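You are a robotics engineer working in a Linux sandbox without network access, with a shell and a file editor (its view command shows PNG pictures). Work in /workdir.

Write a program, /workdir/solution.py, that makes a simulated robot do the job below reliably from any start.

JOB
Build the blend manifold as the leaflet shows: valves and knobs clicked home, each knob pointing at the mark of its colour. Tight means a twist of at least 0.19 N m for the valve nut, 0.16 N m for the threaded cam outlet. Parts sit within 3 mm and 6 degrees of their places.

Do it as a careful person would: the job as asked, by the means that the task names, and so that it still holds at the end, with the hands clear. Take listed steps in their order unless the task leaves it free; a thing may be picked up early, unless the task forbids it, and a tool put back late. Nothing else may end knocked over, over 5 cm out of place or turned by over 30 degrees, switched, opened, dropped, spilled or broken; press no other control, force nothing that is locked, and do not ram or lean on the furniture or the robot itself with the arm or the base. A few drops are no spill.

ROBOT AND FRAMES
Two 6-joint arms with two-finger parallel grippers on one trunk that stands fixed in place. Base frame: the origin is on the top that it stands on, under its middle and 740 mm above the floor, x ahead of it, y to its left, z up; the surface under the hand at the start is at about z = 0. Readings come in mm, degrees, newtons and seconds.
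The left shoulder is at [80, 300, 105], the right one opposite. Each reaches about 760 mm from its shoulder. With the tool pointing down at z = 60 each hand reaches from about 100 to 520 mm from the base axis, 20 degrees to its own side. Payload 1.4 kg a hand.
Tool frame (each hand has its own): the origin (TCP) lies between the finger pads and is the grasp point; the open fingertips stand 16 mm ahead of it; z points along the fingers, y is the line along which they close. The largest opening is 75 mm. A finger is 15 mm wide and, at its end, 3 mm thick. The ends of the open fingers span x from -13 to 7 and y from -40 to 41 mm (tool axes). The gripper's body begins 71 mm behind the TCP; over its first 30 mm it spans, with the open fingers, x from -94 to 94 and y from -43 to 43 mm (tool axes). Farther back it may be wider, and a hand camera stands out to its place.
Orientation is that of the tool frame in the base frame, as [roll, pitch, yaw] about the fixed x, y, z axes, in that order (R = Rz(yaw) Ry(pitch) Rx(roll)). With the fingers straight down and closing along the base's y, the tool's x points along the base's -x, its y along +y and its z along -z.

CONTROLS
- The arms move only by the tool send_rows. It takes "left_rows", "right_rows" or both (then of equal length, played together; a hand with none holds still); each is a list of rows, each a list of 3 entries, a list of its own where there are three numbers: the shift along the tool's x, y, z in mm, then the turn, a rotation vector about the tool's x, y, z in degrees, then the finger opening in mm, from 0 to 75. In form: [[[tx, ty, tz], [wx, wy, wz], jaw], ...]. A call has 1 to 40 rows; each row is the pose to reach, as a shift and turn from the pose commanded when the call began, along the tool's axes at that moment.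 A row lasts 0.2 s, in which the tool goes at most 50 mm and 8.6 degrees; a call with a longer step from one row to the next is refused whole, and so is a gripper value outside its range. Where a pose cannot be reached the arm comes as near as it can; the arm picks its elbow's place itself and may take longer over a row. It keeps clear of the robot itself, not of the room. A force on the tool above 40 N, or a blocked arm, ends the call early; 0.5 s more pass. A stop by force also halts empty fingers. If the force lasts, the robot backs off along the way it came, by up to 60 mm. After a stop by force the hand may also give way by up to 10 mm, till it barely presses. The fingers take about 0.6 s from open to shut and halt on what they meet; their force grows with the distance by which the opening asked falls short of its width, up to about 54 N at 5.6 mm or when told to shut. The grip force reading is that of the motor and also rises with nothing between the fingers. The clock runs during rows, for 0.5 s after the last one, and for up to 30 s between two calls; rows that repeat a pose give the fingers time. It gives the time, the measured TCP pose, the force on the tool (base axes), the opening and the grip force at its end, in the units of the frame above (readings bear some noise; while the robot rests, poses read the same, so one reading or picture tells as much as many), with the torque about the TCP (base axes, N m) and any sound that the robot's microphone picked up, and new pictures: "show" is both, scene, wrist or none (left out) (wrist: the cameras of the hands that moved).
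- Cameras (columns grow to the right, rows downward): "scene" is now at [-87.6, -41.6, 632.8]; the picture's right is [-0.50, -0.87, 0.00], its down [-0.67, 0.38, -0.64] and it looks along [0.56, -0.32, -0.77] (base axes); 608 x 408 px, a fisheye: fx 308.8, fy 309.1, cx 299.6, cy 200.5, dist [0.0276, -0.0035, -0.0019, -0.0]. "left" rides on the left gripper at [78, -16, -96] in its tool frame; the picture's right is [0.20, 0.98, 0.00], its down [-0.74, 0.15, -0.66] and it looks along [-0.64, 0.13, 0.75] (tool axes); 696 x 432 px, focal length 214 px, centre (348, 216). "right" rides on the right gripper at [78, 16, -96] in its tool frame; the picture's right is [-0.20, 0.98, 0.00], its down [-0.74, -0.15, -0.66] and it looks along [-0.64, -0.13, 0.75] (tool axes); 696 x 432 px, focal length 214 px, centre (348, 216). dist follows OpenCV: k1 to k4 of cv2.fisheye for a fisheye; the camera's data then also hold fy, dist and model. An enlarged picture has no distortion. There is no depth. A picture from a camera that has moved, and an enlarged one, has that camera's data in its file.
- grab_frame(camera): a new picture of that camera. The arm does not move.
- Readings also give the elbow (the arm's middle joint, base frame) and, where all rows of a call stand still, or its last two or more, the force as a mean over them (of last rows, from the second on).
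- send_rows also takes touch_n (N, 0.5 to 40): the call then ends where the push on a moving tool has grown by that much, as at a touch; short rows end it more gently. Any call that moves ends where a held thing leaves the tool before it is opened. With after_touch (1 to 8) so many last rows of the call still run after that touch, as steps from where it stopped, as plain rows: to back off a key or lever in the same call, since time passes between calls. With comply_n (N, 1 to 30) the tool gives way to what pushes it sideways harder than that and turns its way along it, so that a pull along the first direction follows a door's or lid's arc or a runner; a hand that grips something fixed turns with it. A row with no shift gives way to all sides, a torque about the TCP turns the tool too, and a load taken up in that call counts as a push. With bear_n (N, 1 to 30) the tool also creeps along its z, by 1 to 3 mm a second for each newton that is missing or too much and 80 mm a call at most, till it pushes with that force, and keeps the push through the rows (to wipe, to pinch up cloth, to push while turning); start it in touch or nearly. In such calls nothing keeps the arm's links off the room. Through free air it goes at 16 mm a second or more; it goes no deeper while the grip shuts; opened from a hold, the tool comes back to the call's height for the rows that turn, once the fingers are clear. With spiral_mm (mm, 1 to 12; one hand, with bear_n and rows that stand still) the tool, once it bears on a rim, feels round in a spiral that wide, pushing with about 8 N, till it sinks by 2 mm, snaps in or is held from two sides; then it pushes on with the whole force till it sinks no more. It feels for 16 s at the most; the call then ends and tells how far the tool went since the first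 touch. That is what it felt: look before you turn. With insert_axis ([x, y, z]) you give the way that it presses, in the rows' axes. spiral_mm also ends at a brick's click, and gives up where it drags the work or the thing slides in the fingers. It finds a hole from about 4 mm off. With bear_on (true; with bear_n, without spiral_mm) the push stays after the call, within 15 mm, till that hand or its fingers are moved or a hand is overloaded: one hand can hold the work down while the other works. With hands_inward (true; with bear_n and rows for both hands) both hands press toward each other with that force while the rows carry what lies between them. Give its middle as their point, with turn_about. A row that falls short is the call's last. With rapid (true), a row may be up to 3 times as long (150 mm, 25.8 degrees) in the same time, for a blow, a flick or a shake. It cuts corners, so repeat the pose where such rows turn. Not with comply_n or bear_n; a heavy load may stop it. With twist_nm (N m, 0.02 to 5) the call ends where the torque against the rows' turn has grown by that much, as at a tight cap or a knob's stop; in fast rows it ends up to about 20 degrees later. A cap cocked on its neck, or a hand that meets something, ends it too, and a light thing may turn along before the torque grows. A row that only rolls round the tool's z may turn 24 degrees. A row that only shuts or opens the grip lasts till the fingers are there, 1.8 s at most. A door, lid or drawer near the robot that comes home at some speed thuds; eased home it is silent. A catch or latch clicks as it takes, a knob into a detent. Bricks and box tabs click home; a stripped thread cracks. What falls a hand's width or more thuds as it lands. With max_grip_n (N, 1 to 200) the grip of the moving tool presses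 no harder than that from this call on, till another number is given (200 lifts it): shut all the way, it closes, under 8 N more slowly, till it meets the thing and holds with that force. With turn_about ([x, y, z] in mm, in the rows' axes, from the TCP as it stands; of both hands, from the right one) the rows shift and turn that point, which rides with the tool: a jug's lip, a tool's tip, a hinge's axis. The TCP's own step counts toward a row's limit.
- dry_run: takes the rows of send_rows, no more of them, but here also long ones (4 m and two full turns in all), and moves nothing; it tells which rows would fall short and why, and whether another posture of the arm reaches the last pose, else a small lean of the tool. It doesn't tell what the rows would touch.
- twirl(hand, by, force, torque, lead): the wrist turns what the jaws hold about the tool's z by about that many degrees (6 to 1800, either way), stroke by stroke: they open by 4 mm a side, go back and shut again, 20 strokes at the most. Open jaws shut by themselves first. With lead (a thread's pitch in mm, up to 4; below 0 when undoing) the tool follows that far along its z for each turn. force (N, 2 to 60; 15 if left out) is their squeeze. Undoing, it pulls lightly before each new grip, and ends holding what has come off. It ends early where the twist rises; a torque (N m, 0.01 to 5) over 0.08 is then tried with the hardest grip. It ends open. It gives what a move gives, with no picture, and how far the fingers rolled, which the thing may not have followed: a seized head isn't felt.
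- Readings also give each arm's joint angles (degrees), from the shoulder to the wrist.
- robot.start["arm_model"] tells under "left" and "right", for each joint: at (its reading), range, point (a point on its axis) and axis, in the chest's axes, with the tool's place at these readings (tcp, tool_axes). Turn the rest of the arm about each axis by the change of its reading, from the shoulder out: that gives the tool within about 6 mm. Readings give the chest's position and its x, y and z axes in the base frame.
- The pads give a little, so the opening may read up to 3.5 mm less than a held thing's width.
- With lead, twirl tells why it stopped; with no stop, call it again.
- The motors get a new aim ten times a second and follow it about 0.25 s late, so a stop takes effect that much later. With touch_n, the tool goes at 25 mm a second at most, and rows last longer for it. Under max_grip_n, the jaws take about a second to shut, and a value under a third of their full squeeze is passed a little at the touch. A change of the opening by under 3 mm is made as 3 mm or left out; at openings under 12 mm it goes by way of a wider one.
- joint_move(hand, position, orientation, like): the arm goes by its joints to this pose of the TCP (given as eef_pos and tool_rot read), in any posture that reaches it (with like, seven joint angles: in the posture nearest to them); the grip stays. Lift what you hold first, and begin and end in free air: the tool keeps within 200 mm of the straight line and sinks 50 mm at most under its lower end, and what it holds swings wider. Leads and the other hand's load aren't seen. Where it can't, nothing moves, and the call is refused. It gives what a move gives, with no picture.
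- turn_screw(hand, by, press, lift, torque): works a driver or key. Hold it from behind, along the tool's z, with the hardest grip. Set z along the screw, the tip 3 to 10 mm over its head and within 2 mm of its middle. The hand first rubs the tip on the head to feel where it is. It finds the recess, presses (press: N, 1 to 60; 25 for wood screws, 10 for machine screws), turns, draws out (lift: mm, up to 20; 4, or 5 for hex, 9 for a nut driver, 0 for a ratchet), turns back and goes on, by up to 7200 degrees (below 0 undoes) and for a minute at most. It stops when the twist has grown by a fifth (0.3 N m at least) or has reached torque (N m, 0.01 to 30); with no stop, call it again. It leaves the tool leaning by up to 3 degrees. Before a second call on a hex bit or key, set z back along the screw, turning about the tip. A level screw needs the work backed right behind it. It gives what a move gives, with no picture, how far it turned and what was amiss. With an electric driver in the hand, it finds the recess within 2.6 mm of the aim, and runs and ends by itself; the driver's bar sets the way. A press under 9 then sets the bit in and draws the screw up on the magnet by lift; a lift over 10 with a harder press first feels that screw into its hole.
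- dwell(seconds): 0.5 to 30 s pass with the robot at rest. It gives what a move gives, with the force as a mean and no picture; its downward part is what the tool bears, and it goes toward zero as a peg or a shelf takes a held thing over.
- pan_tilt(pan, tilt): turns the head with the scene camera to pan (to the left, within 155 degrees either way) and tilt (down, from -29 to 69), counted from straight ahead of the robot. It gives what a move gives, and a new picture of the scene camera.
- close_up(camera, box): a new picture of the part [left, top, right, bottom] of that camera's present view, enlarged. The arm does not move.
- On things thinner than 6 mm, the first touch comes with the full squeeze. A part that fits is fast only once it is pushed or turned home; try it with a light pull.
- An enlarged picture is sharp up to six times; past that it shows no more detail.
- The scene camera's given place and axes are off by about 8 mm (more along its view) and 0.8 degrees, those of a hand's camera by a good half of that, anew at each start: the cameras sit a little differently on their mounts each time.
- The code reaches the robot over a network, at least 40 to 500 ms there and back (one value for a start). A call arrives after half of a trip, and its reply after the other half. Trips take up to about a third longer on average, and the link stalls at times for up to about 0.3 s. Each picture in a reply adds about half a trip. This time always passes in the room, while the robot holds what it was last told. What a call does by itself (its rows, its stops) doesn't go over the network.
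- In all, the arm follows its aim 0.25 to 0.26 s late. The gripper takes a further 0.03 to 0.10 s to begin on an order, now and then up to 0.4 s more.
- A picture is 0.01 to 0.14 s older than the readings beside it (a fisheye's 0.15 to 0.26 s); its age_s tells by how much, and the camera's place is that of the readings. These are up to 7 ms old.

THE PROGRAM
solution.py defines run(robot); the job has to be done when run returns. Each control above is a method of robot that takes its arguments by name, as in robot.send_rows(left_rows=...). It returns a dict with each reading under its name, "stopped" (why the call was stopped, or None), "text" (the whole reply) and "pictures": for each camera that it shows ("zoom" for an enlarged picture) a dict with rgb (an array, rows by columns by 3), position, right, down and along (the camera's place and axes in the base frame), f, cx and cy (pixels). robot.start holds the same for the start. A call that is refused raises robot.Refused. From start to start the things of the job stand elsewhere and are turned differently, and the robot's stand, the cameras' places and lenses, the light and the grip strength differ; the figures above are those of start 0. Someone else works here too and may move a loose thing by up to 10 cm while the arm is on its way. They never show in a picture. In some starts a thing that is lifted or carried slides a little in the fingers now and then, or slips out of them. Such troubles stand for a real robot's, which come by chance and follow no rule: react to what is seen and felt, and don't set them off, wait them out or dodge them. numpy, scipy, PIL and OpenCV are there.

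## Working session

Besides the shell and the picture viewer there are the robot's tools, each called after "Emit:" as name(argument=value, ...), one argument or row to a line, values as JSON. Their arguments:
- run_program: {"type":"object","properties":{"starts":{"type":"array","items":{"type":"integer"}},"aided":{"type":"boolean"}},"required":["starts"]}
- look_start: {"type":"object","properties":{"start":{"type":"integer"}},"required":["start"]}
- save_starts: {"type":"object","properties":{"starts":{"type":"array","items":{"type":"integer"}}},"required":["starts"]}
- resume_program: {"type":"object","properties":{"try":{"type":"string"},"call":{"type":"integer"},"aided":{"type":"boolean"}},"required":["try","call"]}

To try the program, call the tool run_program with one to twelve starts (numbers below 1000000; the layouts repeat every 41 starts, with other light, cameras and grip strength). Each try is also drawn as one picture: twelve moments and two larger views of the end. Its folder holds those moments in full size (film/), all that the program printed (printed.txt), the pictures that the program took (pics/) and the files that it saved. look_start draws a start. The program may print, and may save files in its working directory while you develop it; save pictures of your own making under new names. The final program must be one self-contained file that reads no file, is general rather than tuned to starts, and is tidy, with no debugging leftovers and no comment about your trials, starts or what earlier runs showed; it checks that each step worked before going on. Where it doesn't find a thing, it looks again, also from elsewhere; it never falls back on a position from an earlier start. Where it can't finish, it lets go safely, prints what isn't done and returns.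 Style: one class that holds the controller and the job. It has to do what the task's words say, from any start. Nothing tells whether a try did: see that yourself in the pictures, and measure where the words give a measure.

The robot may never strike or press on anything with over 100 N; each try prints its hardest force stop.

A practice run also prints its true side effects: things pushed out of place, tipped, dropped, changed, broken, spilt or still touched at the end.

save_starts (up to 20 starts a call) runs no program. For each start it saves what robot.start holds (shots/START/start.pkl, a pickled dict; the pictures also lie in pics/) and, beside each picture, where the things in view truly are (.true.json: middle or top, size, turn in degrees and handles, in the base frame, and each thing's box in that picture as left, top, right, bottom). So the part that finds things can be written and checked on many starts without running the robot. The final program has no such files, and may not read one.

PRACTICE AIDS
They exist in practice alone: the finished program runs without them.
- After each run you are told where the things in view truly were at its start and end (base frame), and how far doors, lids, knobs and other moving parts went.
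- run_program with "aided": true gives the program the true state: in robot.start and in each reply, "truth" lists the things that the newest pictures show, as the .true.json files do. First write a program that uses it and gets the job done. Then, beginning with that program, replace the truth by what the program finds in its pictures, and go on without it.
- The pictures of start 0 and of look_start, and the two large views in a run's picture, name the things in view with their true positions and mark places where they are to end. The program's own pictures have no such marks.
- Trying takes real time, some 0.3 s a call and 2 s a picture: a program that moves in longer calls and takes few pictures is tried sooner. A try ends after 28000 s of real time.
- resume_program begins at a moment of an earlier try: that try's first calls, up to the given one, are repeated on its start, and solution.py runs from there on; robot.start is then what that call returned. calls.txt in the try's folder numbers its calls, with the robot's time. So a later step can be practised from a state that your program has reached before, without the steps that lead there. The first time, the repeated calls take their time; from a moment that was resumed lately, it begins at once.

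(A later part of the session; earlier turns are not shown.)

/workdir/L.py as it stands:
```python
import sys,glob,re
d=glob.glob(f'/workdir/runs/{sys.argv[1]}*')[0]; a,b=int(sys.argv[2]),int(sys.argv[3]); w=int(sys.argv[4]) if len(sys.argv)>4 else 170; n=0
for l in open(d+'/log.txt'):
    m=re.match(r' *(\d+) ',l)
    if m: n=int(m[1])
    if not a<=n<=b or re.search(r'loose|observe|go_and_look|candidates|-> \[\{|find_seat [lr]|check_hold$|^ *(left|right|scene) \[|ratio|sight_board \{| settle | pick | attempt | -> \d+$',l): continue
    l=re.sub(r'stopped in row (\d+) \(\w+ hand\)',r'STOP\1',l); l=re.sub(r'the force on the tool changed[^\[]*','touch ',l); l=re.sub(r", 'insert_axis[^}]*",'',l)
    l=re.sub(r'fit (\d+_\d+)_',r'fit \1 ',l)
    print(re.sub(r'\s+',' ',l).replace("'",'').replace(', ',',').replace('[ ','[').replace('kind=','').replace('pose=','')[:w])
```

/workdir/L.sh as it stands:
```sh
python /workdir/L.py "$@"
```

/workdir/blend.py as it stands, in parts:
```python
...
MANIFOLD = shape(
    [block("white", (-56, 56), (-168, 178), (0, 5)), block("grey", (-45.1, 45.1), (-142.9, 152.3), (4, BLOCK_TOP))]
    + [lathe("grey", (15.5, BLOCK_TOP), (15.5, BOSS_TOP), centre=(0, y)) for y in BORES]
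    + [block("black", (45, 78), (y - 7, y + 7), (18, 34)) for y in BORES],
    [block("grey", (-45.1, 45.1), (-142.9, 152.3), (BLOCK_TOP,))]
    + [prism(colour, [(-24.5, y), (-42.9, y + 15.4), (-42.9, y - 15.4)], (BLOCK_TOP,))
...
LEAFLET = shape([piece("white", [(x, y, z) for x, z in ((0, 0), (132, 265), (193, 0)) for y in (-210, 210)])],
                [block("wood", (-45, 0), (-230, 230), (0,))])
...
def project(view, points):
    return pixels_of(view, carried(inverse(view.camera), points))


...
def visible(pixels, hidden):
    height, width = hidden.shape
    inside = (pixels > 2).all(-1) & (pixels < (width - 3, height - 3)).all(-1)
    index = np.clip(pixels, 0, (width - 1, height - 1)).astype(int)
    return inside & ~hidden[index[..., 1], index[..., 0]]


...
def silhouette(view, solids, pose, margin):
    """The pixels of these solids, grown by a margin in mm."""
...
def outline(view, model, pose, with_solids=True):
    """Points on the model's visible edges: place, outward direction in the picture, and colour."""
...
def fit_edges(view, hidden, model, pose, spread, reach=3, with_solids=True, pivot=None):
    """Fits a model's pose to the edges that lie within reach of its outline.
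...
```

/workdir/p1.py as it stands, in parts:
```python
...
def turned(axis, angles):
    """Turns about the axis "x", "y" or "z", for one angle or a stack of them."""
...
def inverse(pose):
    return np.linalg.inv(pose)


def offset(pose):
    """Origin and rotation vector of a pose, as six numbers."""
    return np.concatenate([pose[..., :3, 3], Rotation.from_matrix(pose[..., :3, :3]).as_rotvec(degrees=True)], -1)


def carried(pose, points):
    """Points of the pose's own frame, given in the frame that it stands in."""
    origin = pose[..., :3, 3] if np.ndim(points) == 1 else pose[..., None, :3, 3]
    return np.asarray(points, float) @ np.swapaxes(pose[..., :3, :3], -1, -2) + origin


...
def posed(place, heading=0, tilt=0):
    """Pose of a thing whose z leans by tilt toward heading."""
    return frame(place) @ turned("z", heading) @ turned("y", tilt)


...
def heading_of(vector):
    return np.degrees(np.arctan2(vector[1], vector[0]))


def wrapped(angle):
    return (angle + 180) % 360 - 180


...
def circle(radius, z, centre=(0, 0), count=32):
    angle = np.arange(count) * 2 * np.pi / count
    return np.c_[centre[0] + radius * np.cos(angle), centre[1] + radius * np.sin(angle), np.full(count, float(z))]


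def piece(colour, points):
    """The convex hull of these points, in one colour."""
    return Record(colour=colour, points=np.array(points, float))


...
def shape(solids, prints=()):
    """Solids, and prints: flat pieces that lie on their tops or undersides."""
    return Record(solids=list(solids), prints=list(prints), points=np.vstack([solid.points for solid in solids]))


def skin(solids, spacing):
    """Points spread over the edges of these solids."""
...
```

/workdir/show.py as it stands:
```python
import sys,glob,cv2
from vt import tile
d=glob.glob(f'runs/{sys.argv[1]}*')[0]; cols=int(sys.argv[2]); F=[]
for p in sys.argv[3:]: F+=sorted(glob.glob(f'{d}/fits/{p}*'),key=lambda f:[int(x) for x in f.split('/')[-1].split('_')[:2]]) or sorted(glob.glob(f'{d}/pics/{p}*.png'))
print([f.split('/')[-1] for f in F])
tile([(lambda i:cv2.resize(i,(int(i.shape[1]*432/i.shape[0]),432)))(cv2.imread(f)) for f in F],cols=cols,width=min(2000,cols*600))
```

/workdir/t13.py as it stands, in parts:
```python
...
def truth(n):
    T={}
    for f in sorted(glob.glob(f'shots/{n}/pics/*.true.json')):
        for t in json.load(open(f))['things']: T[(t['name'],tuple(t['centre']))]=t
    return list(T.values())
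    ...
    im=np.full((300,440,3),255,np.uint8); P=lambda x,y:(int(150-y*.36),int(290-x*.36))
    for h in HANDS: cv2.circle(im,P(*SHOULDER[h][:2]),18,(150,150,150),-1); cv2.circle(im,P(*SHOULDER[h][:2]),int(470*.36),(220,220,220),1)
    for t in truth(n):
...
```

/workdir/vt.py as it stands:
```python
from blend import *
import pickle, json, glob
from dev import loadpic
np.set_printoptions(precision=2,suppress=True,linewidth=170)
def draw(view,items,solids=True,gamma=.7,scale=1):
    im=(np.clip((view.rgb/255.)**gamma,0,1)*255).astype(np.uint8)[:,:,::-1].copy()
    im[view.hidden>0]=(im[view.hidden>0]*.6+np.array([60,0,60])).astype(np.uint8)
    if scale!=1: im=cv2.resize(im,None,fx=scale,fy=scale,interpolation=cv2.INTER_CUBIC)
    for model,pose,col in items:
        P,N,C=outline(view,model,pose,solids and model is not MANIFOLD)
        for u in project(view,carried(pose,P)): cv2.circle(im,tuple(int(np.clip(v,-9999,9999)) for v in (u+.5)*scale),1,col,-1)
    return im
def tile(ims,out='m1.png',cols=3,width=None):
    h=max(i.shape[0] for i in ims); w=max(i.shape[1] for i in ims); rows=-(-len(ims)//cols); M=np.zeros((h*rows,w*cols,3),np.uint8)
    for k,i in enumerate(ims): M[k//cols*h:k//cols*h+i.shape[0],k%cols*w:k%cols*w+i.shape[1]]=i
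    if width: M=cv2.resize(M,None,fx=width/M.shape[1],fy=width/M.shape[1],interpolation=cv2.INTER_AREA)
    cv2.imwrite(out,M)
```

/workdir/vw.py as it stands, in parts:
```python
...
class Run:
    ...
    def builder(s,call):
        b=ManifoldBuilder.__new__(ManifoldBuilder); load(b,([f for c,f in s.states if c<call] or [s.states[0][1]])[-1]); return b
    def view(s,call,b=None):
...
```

View /workdir/m2.png

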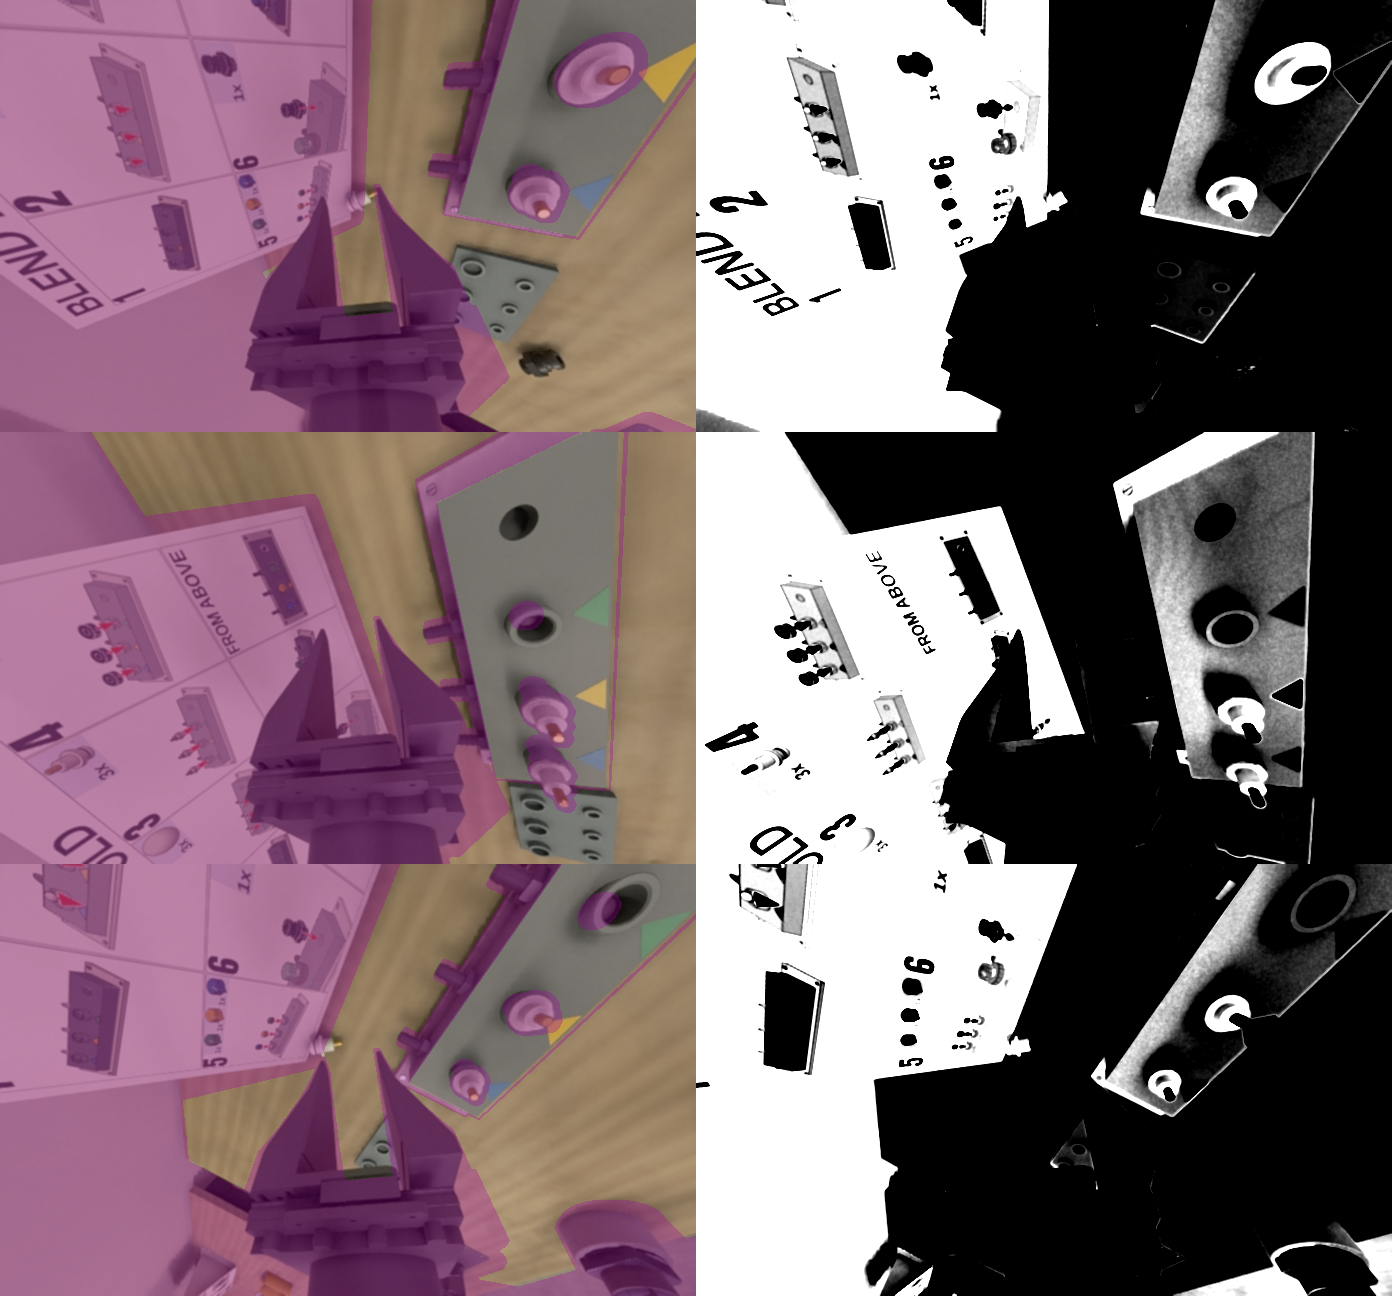

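View /workdir/m1.png

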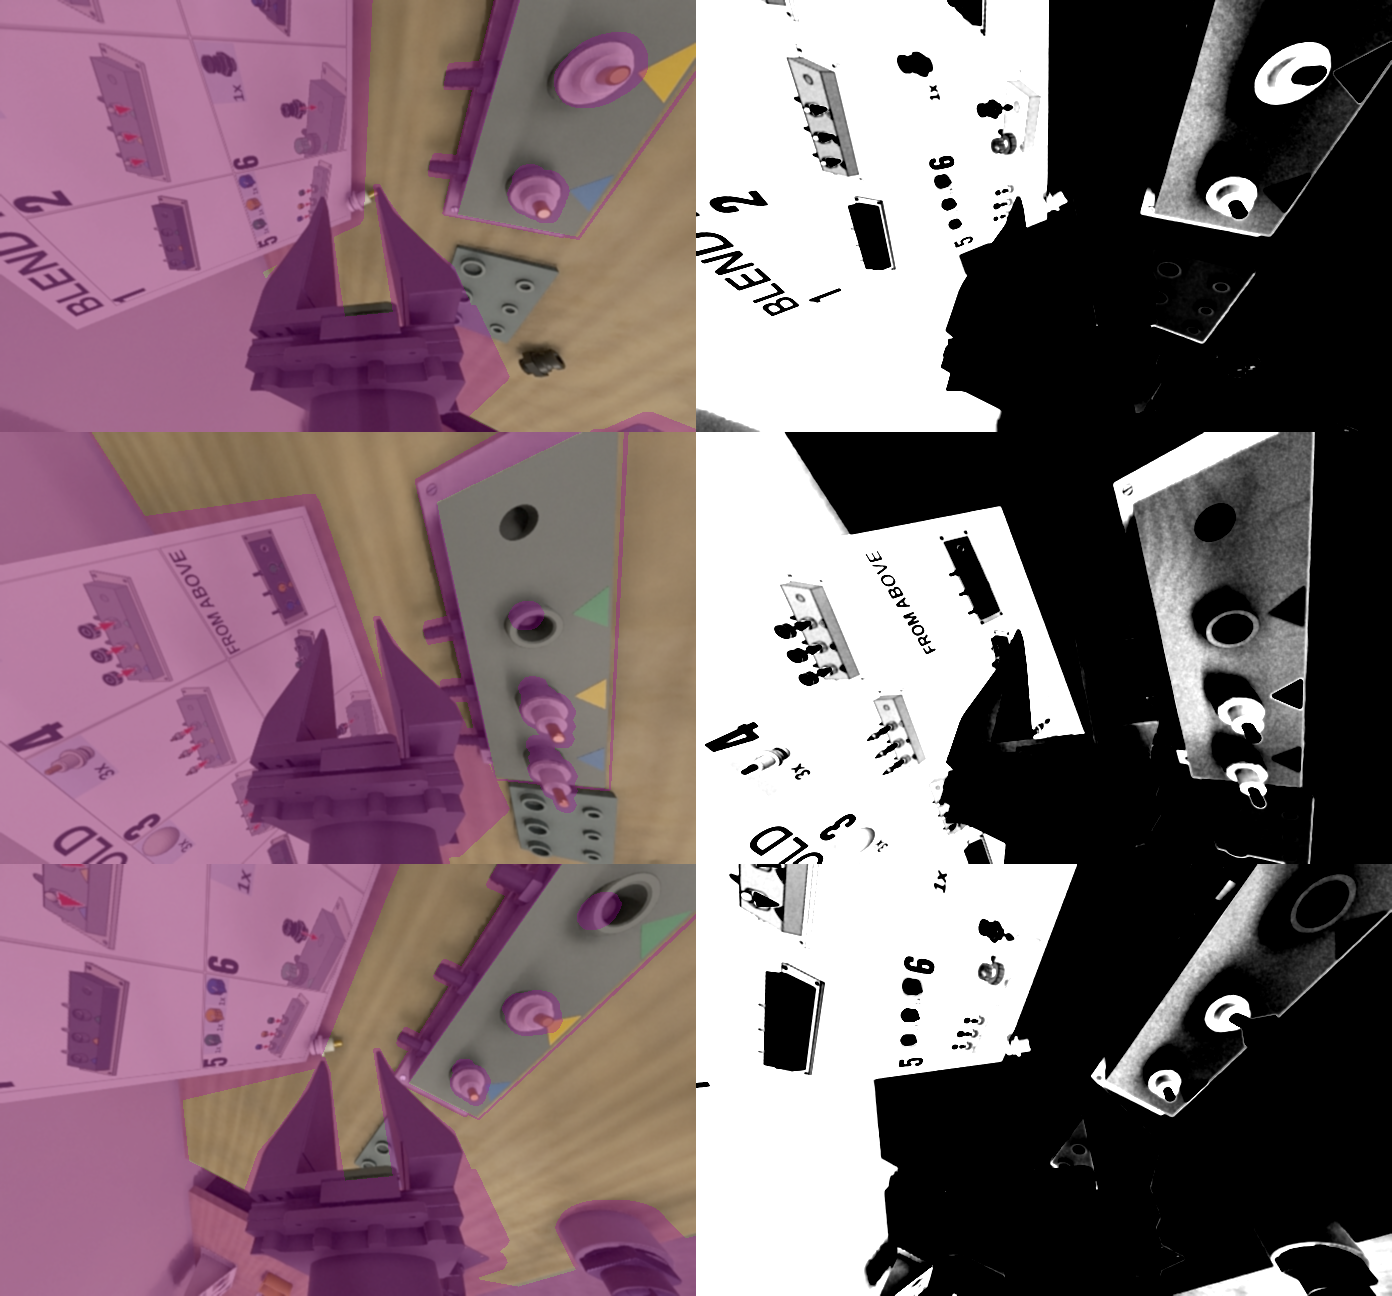

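```bash
cd /workdir && sed -i 's/for h in HANDS: cv2.circle(im,P(\*SHOULDER\[h\]\[:2\]),18,(150,150,150),-1); cv2.circle(im,P(\*SHOULDER\[h\]\[:2\])/for h in SHOULDERS: cv2.circle(im,P(*SHOULDERS[h][:2]),18,(150,150,150),-1); cv2.circle(im,P(*SHOULDERS[h][:2])/' t13.py && python t13.py; cat > t42.py <<'EOF'
from vw import *
import t13
for n in (1,2,3,4,9,15):
    r=Run(f'040_start{n}/'); b=r.builder(100)
    T=t13.truth(n); L=[t for t in T if 'leaf' in t['name']][0]; M=[t for t in T if 'manif' in t['name']][0]
    Lt=posed((*L['centre'][:2],0),L['yaw']); 
    if abs(wrapped(L['yaw']-90-heading_of(b.leaflet[:3,0])))<30: Lt=Lt@turned('z',-90)
    elif abs(wrapped(L['yaw']+90-heading_of(b.leaflet[:3,0])))<30: Lt=Lt@turned('z',90)
    print(n,L['size'],L['centre'],offset(inverse(b.leaflet)@Lt).round(1),'man',(np.array(M['centre'])-b.manifold[:3,3]).round(1))
print(L)
EOF
python t42.py
```

```text
Traceback (most recent call last):
  File "/workdir/t42.py", line 4, in <module>
    r=Run(f'040_start{n}/'); b=r.builder(100)
  File "/workdir/vw.py", line 6, in __init__
    s.d=glob.glob(f'/workdir/runs/{name}*')[0]; C=[l.split() for l in open(s.d+'/calls.txt') if l[0].isdigit()]
                                                                      ~~~~^^^^^^^^^^^^^^^^^^
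NotADirectoryError: [Errno 20] Not a directory: '/workdir/runs/040_start1/log.txt/calls.txt'
```

View /workdir/m1.png

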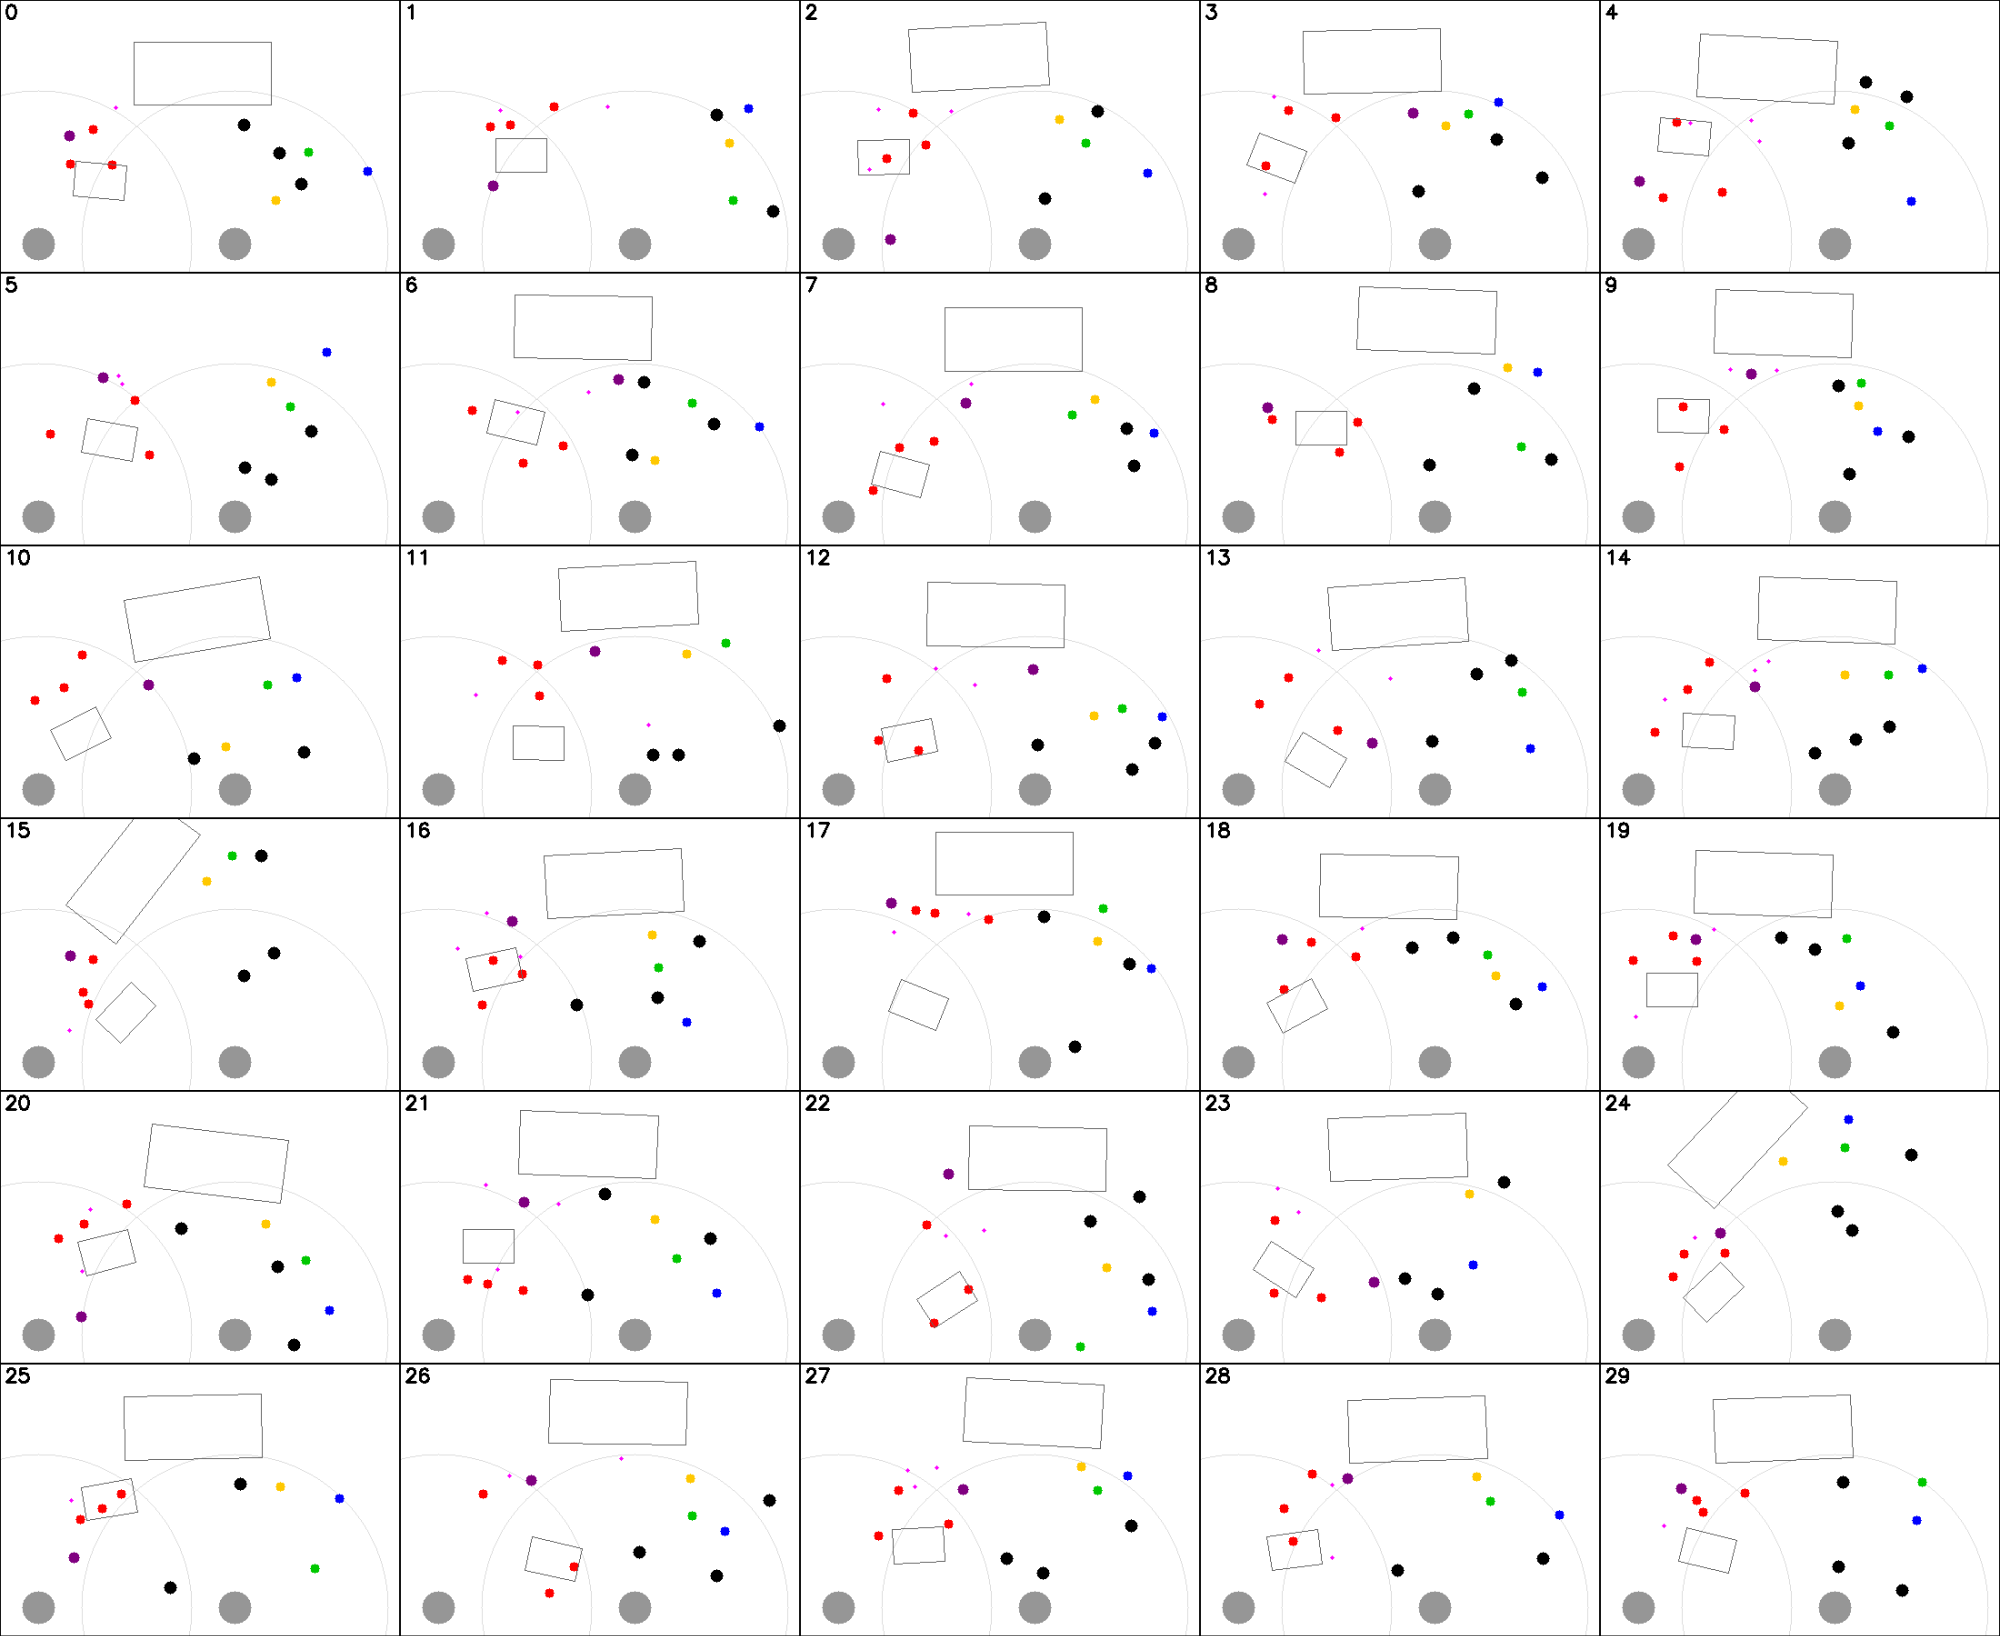

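```bash
cd /workdir && sed -i "s#s.d=glob.glob(f'/workdir/runs/{name}\*')\[0\]#s.d=sorted(glob.glob(f'/workdir/runs/{name}*'))[0]#" vw.py && sed -i "s#d=glob.glob(f'/workdir/runs/{sys.argv\[1\]}\*')\[0\]#d=sorted(glob.glob(f'/workdir/runs/{sys.argv[1]}*'))[0]#" L.py && sed -i "s#d=glob.glob(f'runs/{sys.argv\[1\]}\*')\[0\]#d=sorted(glob.glob(f'runs/{sys.argv[1]}*'))[0]#" show.py && sed -i "s#{n}/'#{n}'#; s/(1,2,3,4,9,15)/(2,3,4,9,15)/; s/; M=.*//; s/,'man',.*/)/" t42.py && python t42.py
```

```text
2 [420.0, 193.0, 265.0] [631.0, -131.0, 133.0] [103.4 -12.8   0.    0.    0.    0.5]
3 [420.0, 193.0, 265.0] [618.0, -109.0, 133.0] [100.6  -7.9   0.    0.    0.   -1.4]
4 [420.0, 193.0, 265.0] [595.0, -95.0, 133.0] [102.7   6.2   0.    0.    0.    1.8]
9 [420.0, 193.0, 265.0] [650.0, -144.0, 133.0] [103.4   0.3   0.    0.    0.    0.2]
15 [420.0, 193.0, 265.0] [647.0, 10.0, 133.0] [100.2   1.3   0.    0.    0.    1.2]
{'name': 'leaflet', 'centre': [647.0, 10.0, 133.0], 'size': [420.0, 193.0, 265.0], 'yaw': -38.0, 'tilt': 0, 'foot_top_z': [0.0, 265.0], 'box': [119, -68, 289, 114]}
```

```bash
cd /workdir && cat > t43.py <<'EOF'
from vw import *
from vt import tile
ims=[]
for run,c in (('040_start4',166),('040_start4',195),('040_start1',422),('040_start9',332)):
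    r=Run(run); b,h,v=r.view(c); im=(np.clip((v.rgb/255.)**.7,0,1)*255).astype(np.uint8)[:,:,::-1].copy()
    for u in project(v,carried(b.leaflet,skin(LEAFLET.solids,6))): cv2.circle(im,tuple(int(np.clip(x,-9999,9999)) for x in u),1,(0,0,255),-1)
    ims.append(im)
tile(ims,cols=2,width=1600)
EOF
python t43.py
```

```text
(no output)
```

View /workdir/m1.png

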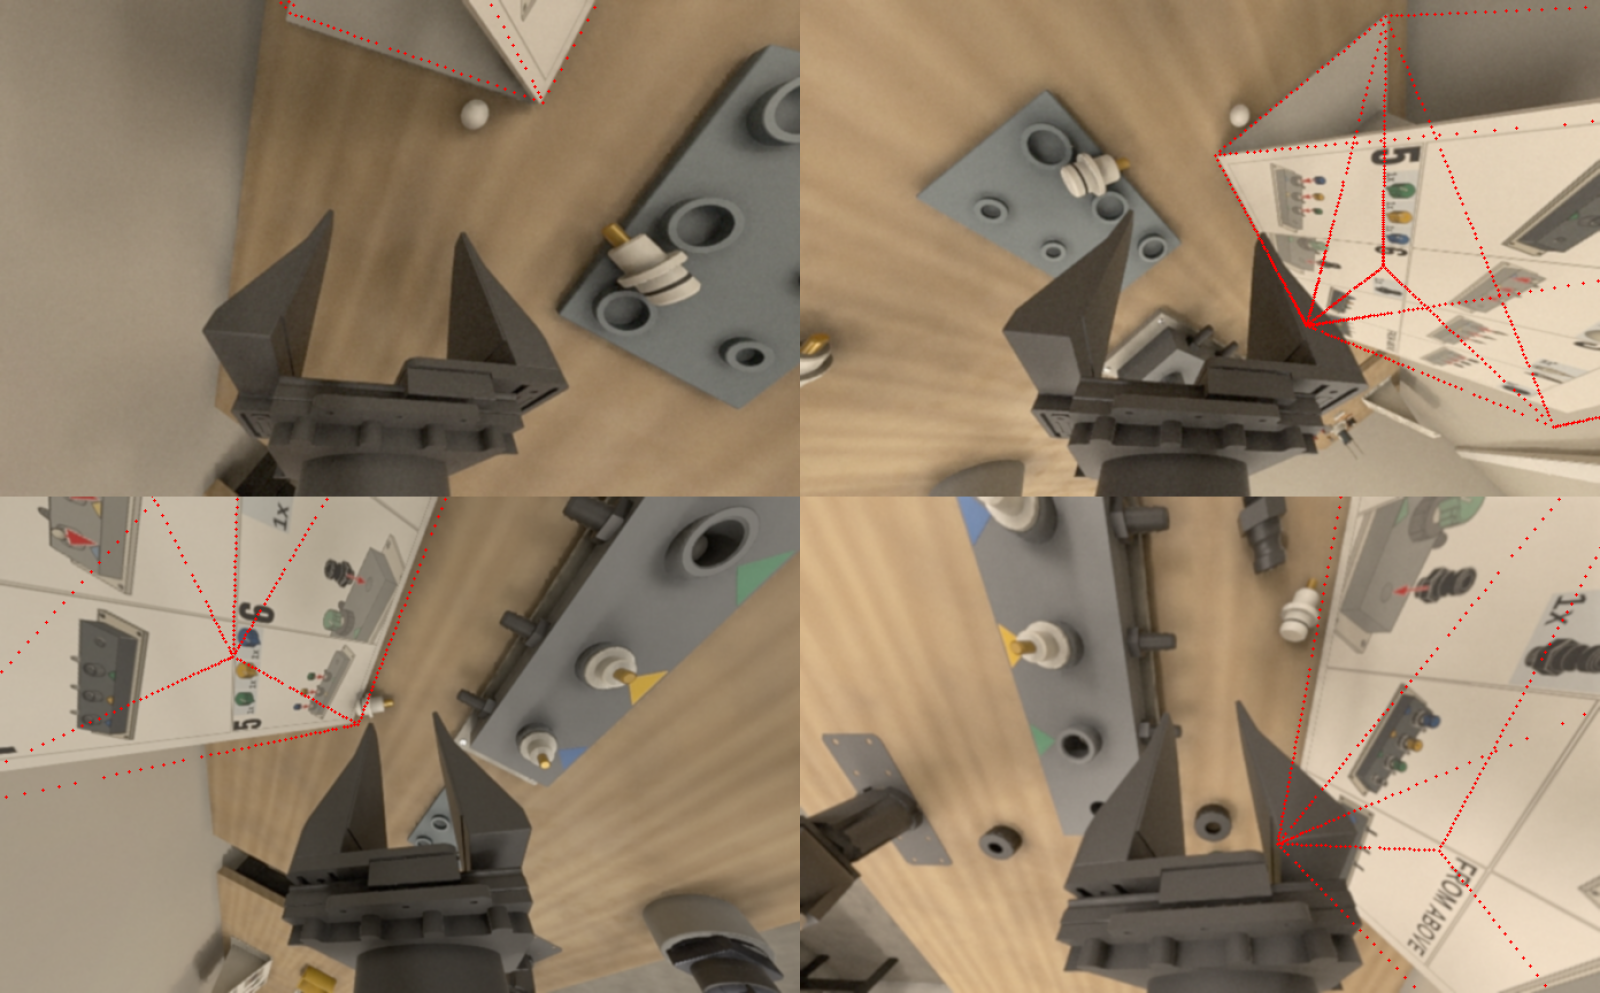

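```bash
cd /workdir && cat t23.py; cat ed.py; sh L.sh 040_start4 0 22 150 | head -40; ls runs/040_start4/pics | head -12
```

```text
from t22 import *
for n in map(int,sys.argv[1:]):
    b=fake(n)
    for p in b.loose:
        ob=b.obstacles(without=p); holds,dr=holds_of(p.kind,False)
        c=np.array([grips_at(ob,h,p.kind,p.pose,holds).costs for h in HANDS]); e=np.array([grips_at([],h,p.kind,p.pose,holds).costs for h in HANDS])
        ys=[y for k,y in STEPS if k==p.kind]
        if min(b.plan(p,y).cost for y in ys[:1])>19:
            near=sorted((round(distance(p.pose[:3,3],q.pose[:3,3])),q.kind) for q in b.loose if q is not p)[:1]
            print(n,p.kind,P(p.pose),'r',[round(distance(p.pose[:2,3],SHOULDER[h][:2])) for h in HANDS],'first',c.min(1),'free',e.min(1),near,'man',carried(inverse(b.manifold),p.pose[:3,3])[:2],'board',None if b.board is None else carried(inverse(b.board),p.pose[:3,3])[:2],flush=True)
def sub(f,a,b):
    s=open(f).read(); assert s.count(a)==1,(f,a,s.count(a)); open(f,'w').write(s.replace(a,b))
 0 prepare 
 1 . l 30 [-278.9 584.5 181.4] t20 r-0 F [3.4,-2.9,-1.9] Tz -0.03 w 75.0 
 2 . r 30 [-277.8 -584. 182. ] t20 r-0 F [2.2,3.1,-1.6] Tz 0.01 w 75.0 
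 2 find_manifold 
 6 sight_anchor {} manifold 
 6 fit 0006_1 man sight_anchor s0.86 n 384 [295.7 -162.4 17.3] t0 h-2 d [-13. 3.4 17.3] [-0.2 -0.1 -1.7] 
 6 -> True 
 6 -> {} 
 6 find_leaflet {} 
 6 beside_manifold {} 
 6 -> <(608,608)> 
 6 find_board {} 
 6 beside_manifold {} 
 6 -> <(608,608)> 
 8 fit 0008_2 other find_board s0.79 n 589 [395.2 152.7 0.1] t0 h-6 d [-8.4 4.4 0.1] [0.1 -0.1 -1.2] 
 8 fit 0008_3 other find_board s0.29 n 218 [395.6 152.5 -0.1] t0 h174 d [-8. 4.2 -0.1] [-0. -0.1 -1.4] 
 8 sight_anchor {} board 
 8 fit 0008_4 other sight_anchor s0.54 n 336 [390. 151.6 4.9] t3 h-7 d [-5.2 -1.1 4.9] [-1.1 -3.2 -0.6] 
 8 -> False 
 8 calibrate_arm right 
 9 . r 20 [209.9 -478.7 201.7] t15 r0 F [-0.9,1.6,-1.1] Tz -0.01 w 75.0 
 10 . r 13 [249.8 -167.4 202.3] t15 r0 F [0.4,0.6,0.5] Tz -0.03 w 75.0 
 10 sight_fingers right 40 
 11 . r 3 [249.9 -167.3 201.9] t15 r0 F [0.3,-0.2,-0.2] Tz 0.01 w 40.0 
 12 fit 0012_5 other sight_fingers s0.93 n 104 [252.1 -165. 197.9] t165 h36 d [2.2 2.3 -4. ] [-0. 0. 0.1] 
 12 sight_fingers right 75 
 13 . r 3 [249.7 -167. 202.3] t15 r0 F [-1.4,-0.8,-2.5] Tz 0.02 w 75.0 
 14 fit 0014_6 other sight_fingers s0.91 n 100 [250.1 -166.7 202. ] t165 h35 d [0.4 0.3 -0.4] [0.1 0.1 0. ] 
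 14 tour right manifold 8 
 15 . r 9 [261.3 -240.4 145.2] t9 r29 F [-0.8,-0.1,1.0] Tz 0.05 w 75.0 
 16 sight_anchor {} manifold 
 16 fit 0016_7 man sight_anchor s0.88 n 310 [299.3 -149.3 1.6] t1 h1 d [-1.3 -4.3 1.6] [1.2 -0.1 2.4] 
 16 -> True 
 17 . r 6 [347.4 -110.1 138.5] t5 r41 F [-3.1,-1.3,-1.4] Tz 0.01 w 75.0 
 18 sight_anchor {} manifold 
 18 fit 0018_8 man sight_anchor s0.93 n 309 [298.6 -154.6 -1.5] t1 h-1 d [1.1 -1.3 -1.5] [0.6 0.1 0.2] 
 18 -> True 
 19 . r 10 [348. -181.6 190.2] t33 r68 F [2.0,-0.1,0.3] Tz 0.0 w 75.0 
 20 sight_anchor {} manifold 
 20 fit 0020_9 man sight_anchor s0.85 n 315 [296.6 -159.6 -1.4] t0 h-1 d [-0.3 -0.2 -1.4] [-0.2 0.1 0.1] 
000_left.json
000_left.png
000_right.json
000_right.png
000_scene.json
000_scene.png
005_scene.json
005_scene.png
006_zoom.json
006_zoom.png
007_scene.json
007_scene.png
```

```bash
cd /workdir && cat t22.py; cat > t44.py <<'EOF'
from vw import *
from vt import tile
import t13
ims=[]
SL=float(__import__('sys').argv[1])
LEN=265/np.cos(np.radians(SL))
FACE=shape([piece('white',[(x,y,z) for x,z in ((0,0),(265*np.tan(np.radians(SL)),265)) for y in (-210,210)])])
for n in (1,2,3,4,9,15):
    r=Run(f'040_start{n}'); b=r.builder(100); last=min(c for c,f in r.states)
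    calls=[c for c in r.pics if c<=last]; res=[]
    for c in [calls[0]]+calls[-7:]:
        b,h,v=r.view(c,b)
        if c==calls[0]: continue
        hid=v.hidden|silhouette(v,MANIFOLD.solids,b.manifold,5)
        if visible(project(v,carried(b.leaflet,skin(FACE.solids,10))),hid).mean()<.3: continue
        f=fit_edges(v,hid,FACE,b.leaflet,(10,10,.1,.1,3,3),8); f=fit_edges(v,hid,FACE,f.pose,(10,10,.1,.1,3,3),8)
        print(n,c,f'{f.support:.2f}',f.hits,offset(inverse(b.leaflet)@f.pose))
        im=(np.clip((v.rgb/255.)**.7,0,1)*255).astype(np.uint8)[:,:,::-1].copy()
        for u in project(v,carried(f.pose,outline(v,FACE,f.pose)[0])): cv2.circle(im,tuple(int(np.clip(x,-9999,9999)) for x in u),1,(0,0,255),-1)
        ims.append(im)
tile(ims[:6],cols=3,width=1800)
EOF
python t44.py 26.5
```

```text
import sys,time,pickle,glob
from t13 import truth
from devrun import *
S=pickle.load(open(glob.glob('runs/028*/prepared.pkl')[0],'rb'))
K={'check ball':'ball','metering valve':'valve','valve nut':'nut','threaded cam outlet':'outlet','blue knob':'blue','yellow knob':'yellow','green knob':'green'}
def fake(n):
    b=ManifoldBuilder.__new__(ManifoldBuilder); vars(b).update(S); b.loose=[]; b.seated=[]; b.board=None; b.random=np.random.default_rng(n)
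    for t in truth(n):
        c=t['centre']
        if t['name']=='leaflet': b.manifold=posed((*c[:2],0),t['yaw']+90)@frame((-281,0,0)); b.leaflet=b.manifold@frame((185,0,0))
        elif 'board' in t['name']: b.board=posed((*c[:2],0),t['yaw']+90)
        elif t['name'] in K:
            k=K[t['name']]; b.loose.append(Record(kind=k,pose=posed(c,t['yaw']-90 if k in COLOURS else t['yaw'],0 if k=='ball' else t['tilt']),seen=1))
    f=glob.glob(f'runs/02[89]_start{n}/prepared.pkl')
    if f:
        c=ManifoldBuilder.__new__(ManifoldBuilder); vars(c).update(pickle.load(open(f[0],'rb'))); c.calibrate(); b.manifold=c.manifold
        if n==5: b.leaflet=c.leaflet
        else: b.leaflet=b.leaflet@frame((0,0,0))
        for p in b.loose:
            m=[q for q in c.loose if q.kind==p.kind and distance(q.pose[:3,3],p.pose[:3,3])<32]
            if m and p.kind in('valve','outlet') and tilt_of(p.pose)>20: b.dh=getattr(b,'dh',[])+[round(wrapped(heading_of(m[0].pose[:3,2])-heading_of(p.pose[:3,2])))]; p.pose=posed(p.pose[:3,3],heading_of(m[0].pose[:3,2]),tilt_of(p.pose))
    b.table=prism('wood',carried(b.manifold,[(x,y,0) for x in(-420,400) for y in(-750,750)])[:,:2],(0,))
    return b
if __name__=='__main__':
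  for n in map(int,sys.argv[1:]):
    b=fake(n); o=[]; t0=time.time()
    for kind,y in STEPS:
        c=[p for p in b.loose if p.kind==kind]
        if c:
            p=min(c,key=b.awkwardness); s=f'{kind[:3]}{tilt_of(p.pose):.0f}:'
            for i in range(4):
                m=b.plan(p,y); lean=np.degrees(np.arctan2(-m.hold[0,2],-m.hold[2,2]))
                s+=f'{m.hand[0].upper()}{lean:.0f}'+(f'({m.cost:.0f})' if i==0 else '')
                if m.stage is None or not np.isfinite(m.cost): break
                p.pose=m.stage; s+=f'>{tilt_of(p.pose):.0f}>'
            b.loose=[q for q in b.loose if q is not p]; o.append(s)
        part=Record(kind=kind,pose=b.seat(y,HEIGHTS[kind].home)); b.seated.append(part)
        if kind in THREADED:
            try: h,H,st=b.plan_stroke(part,y); o.append('' if len(st)==51 and abs(H[0,2])<.01 else f'[{h[0]} {np.degrees(np.arcsin(-H[0,2])):.0f} {np.ptp(st)}]')
            except Setback: o.append('[NOSTROKE]')
    print(n,getattr(b,'dh',''),b.manifold[:2,3].round(),f'{time.time()-t0:.0f}s',*filter(None,o),flush=True)Traceback (most recent call last):
  File "/workdir/t44.py", line 15, in <module>
    if visible(project(v,carried(b.leaflet,skin(FACE.solids,10))),hid).mean()<.3: continue
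                                           ~~~~^^^^^^^^^^^^^^^^
  File "/workdir/blend.py", line 122, in skin
    for triangle in solid.points[ConvexHull(solid.points).simplices]:
                                 ~~~~~~~~~~^^^^^^^^^^^^^^
  File "scipy/spatial/_qhull.pyx", line 2492, in scipy.spatial._qhull.ConvexHull.__init__
  File "scipy/spatial/_qhull.pyx", line 356, in scipy.spatial._qhull._Qhull.__init__
scipy.spatial._qhull.QhullError: QH6154 Qhull precision error: Initial simplex is flat (facet 1 is coplanar with the interior point)

While executing:  | qhull i Qt
Options selected for Qhull 2020.2.r 2020/08/31:
  run-id 938393455  incidence  Qtriangulate  _pre-merge  _zero-centrum
  _max-width 4.2e+02  Error-roundoff 3.7e-13  _one-merge 2.6e-12
  _near-inside 1.3e-11  Visible-distance 7.4e-13  U-max-coplanar 7.4e-13
  Width-outside 1.5e-12  _wide-facet 4.4e-12  _maxoutside 2.9e-12

The input to qhull appears to be less than 3 dimensional, or a
computation has overflowed.

Qhull could not construct a clearly convex simplex from points:
- p3(v4): 1.3e+02 2.1e+02 2.6e+02
- p1(v3):     0 2.1e+02     0
- p2(v2): 1.3e+02 -2.1e+02 2.6e+02
- p0(v1):     0 -2.1e+02     0

The center point is coplanar with a facet, or a vertex is coplanar
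with a neighboring facet.  The maximum round off error for
computing distances is 3.7e-13.  The center point, facets and distances
to the center point are as follows:

center point    66.06        0    132.5

facet p1 p2 p0 distance= -7.1e-15
facet p3 p2 p0 distance= -7.1e-15
facet p3 p1 p0 distance= -7.1e-15
facet p3 p1 p2 distance= 7.1e-15

These points either have a maximum or minimum x-coordinate, or
they maximize the determinant for k coordinates.  Trial points
are first selected from points that maximize a coordinate.

The min and max coordinates for each dimension are:
  0:         0     132.1  difference= 132.1
  1:      -210       210  difference=  420
  2:         0       265  difference=  265

If the input should be full dimensional, you have several options that
may determine an initial simplex:
  - use 'QJ'  to joggle the input and make it full dimensional
  - use 'QbB' to scale the points to the unit cube
  - use 'QR0' to randomly rotate the input for different maximum points
  - use 'Qs'  to search all points for the initial simplex
  - use 'En'  to specify a maximum roundoff error less than 3.7e-13.
  - trace execution with 'T3' to see the determinant for each point.

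If the input is lower dimensional:
  - use 'QJ' to joggle the input and make it full dimensional
  - use 'Qbk:0Bk:0' to delete coordinate k from the input.  You should
    pick the coordinate with the least range.  The hull will have the
    correct topology.
  - determine the flat containing the points, rotate the points
    into a coordinate plane, and delete the other coordinates.
  - add one or more points to make the input full dimensional.
```

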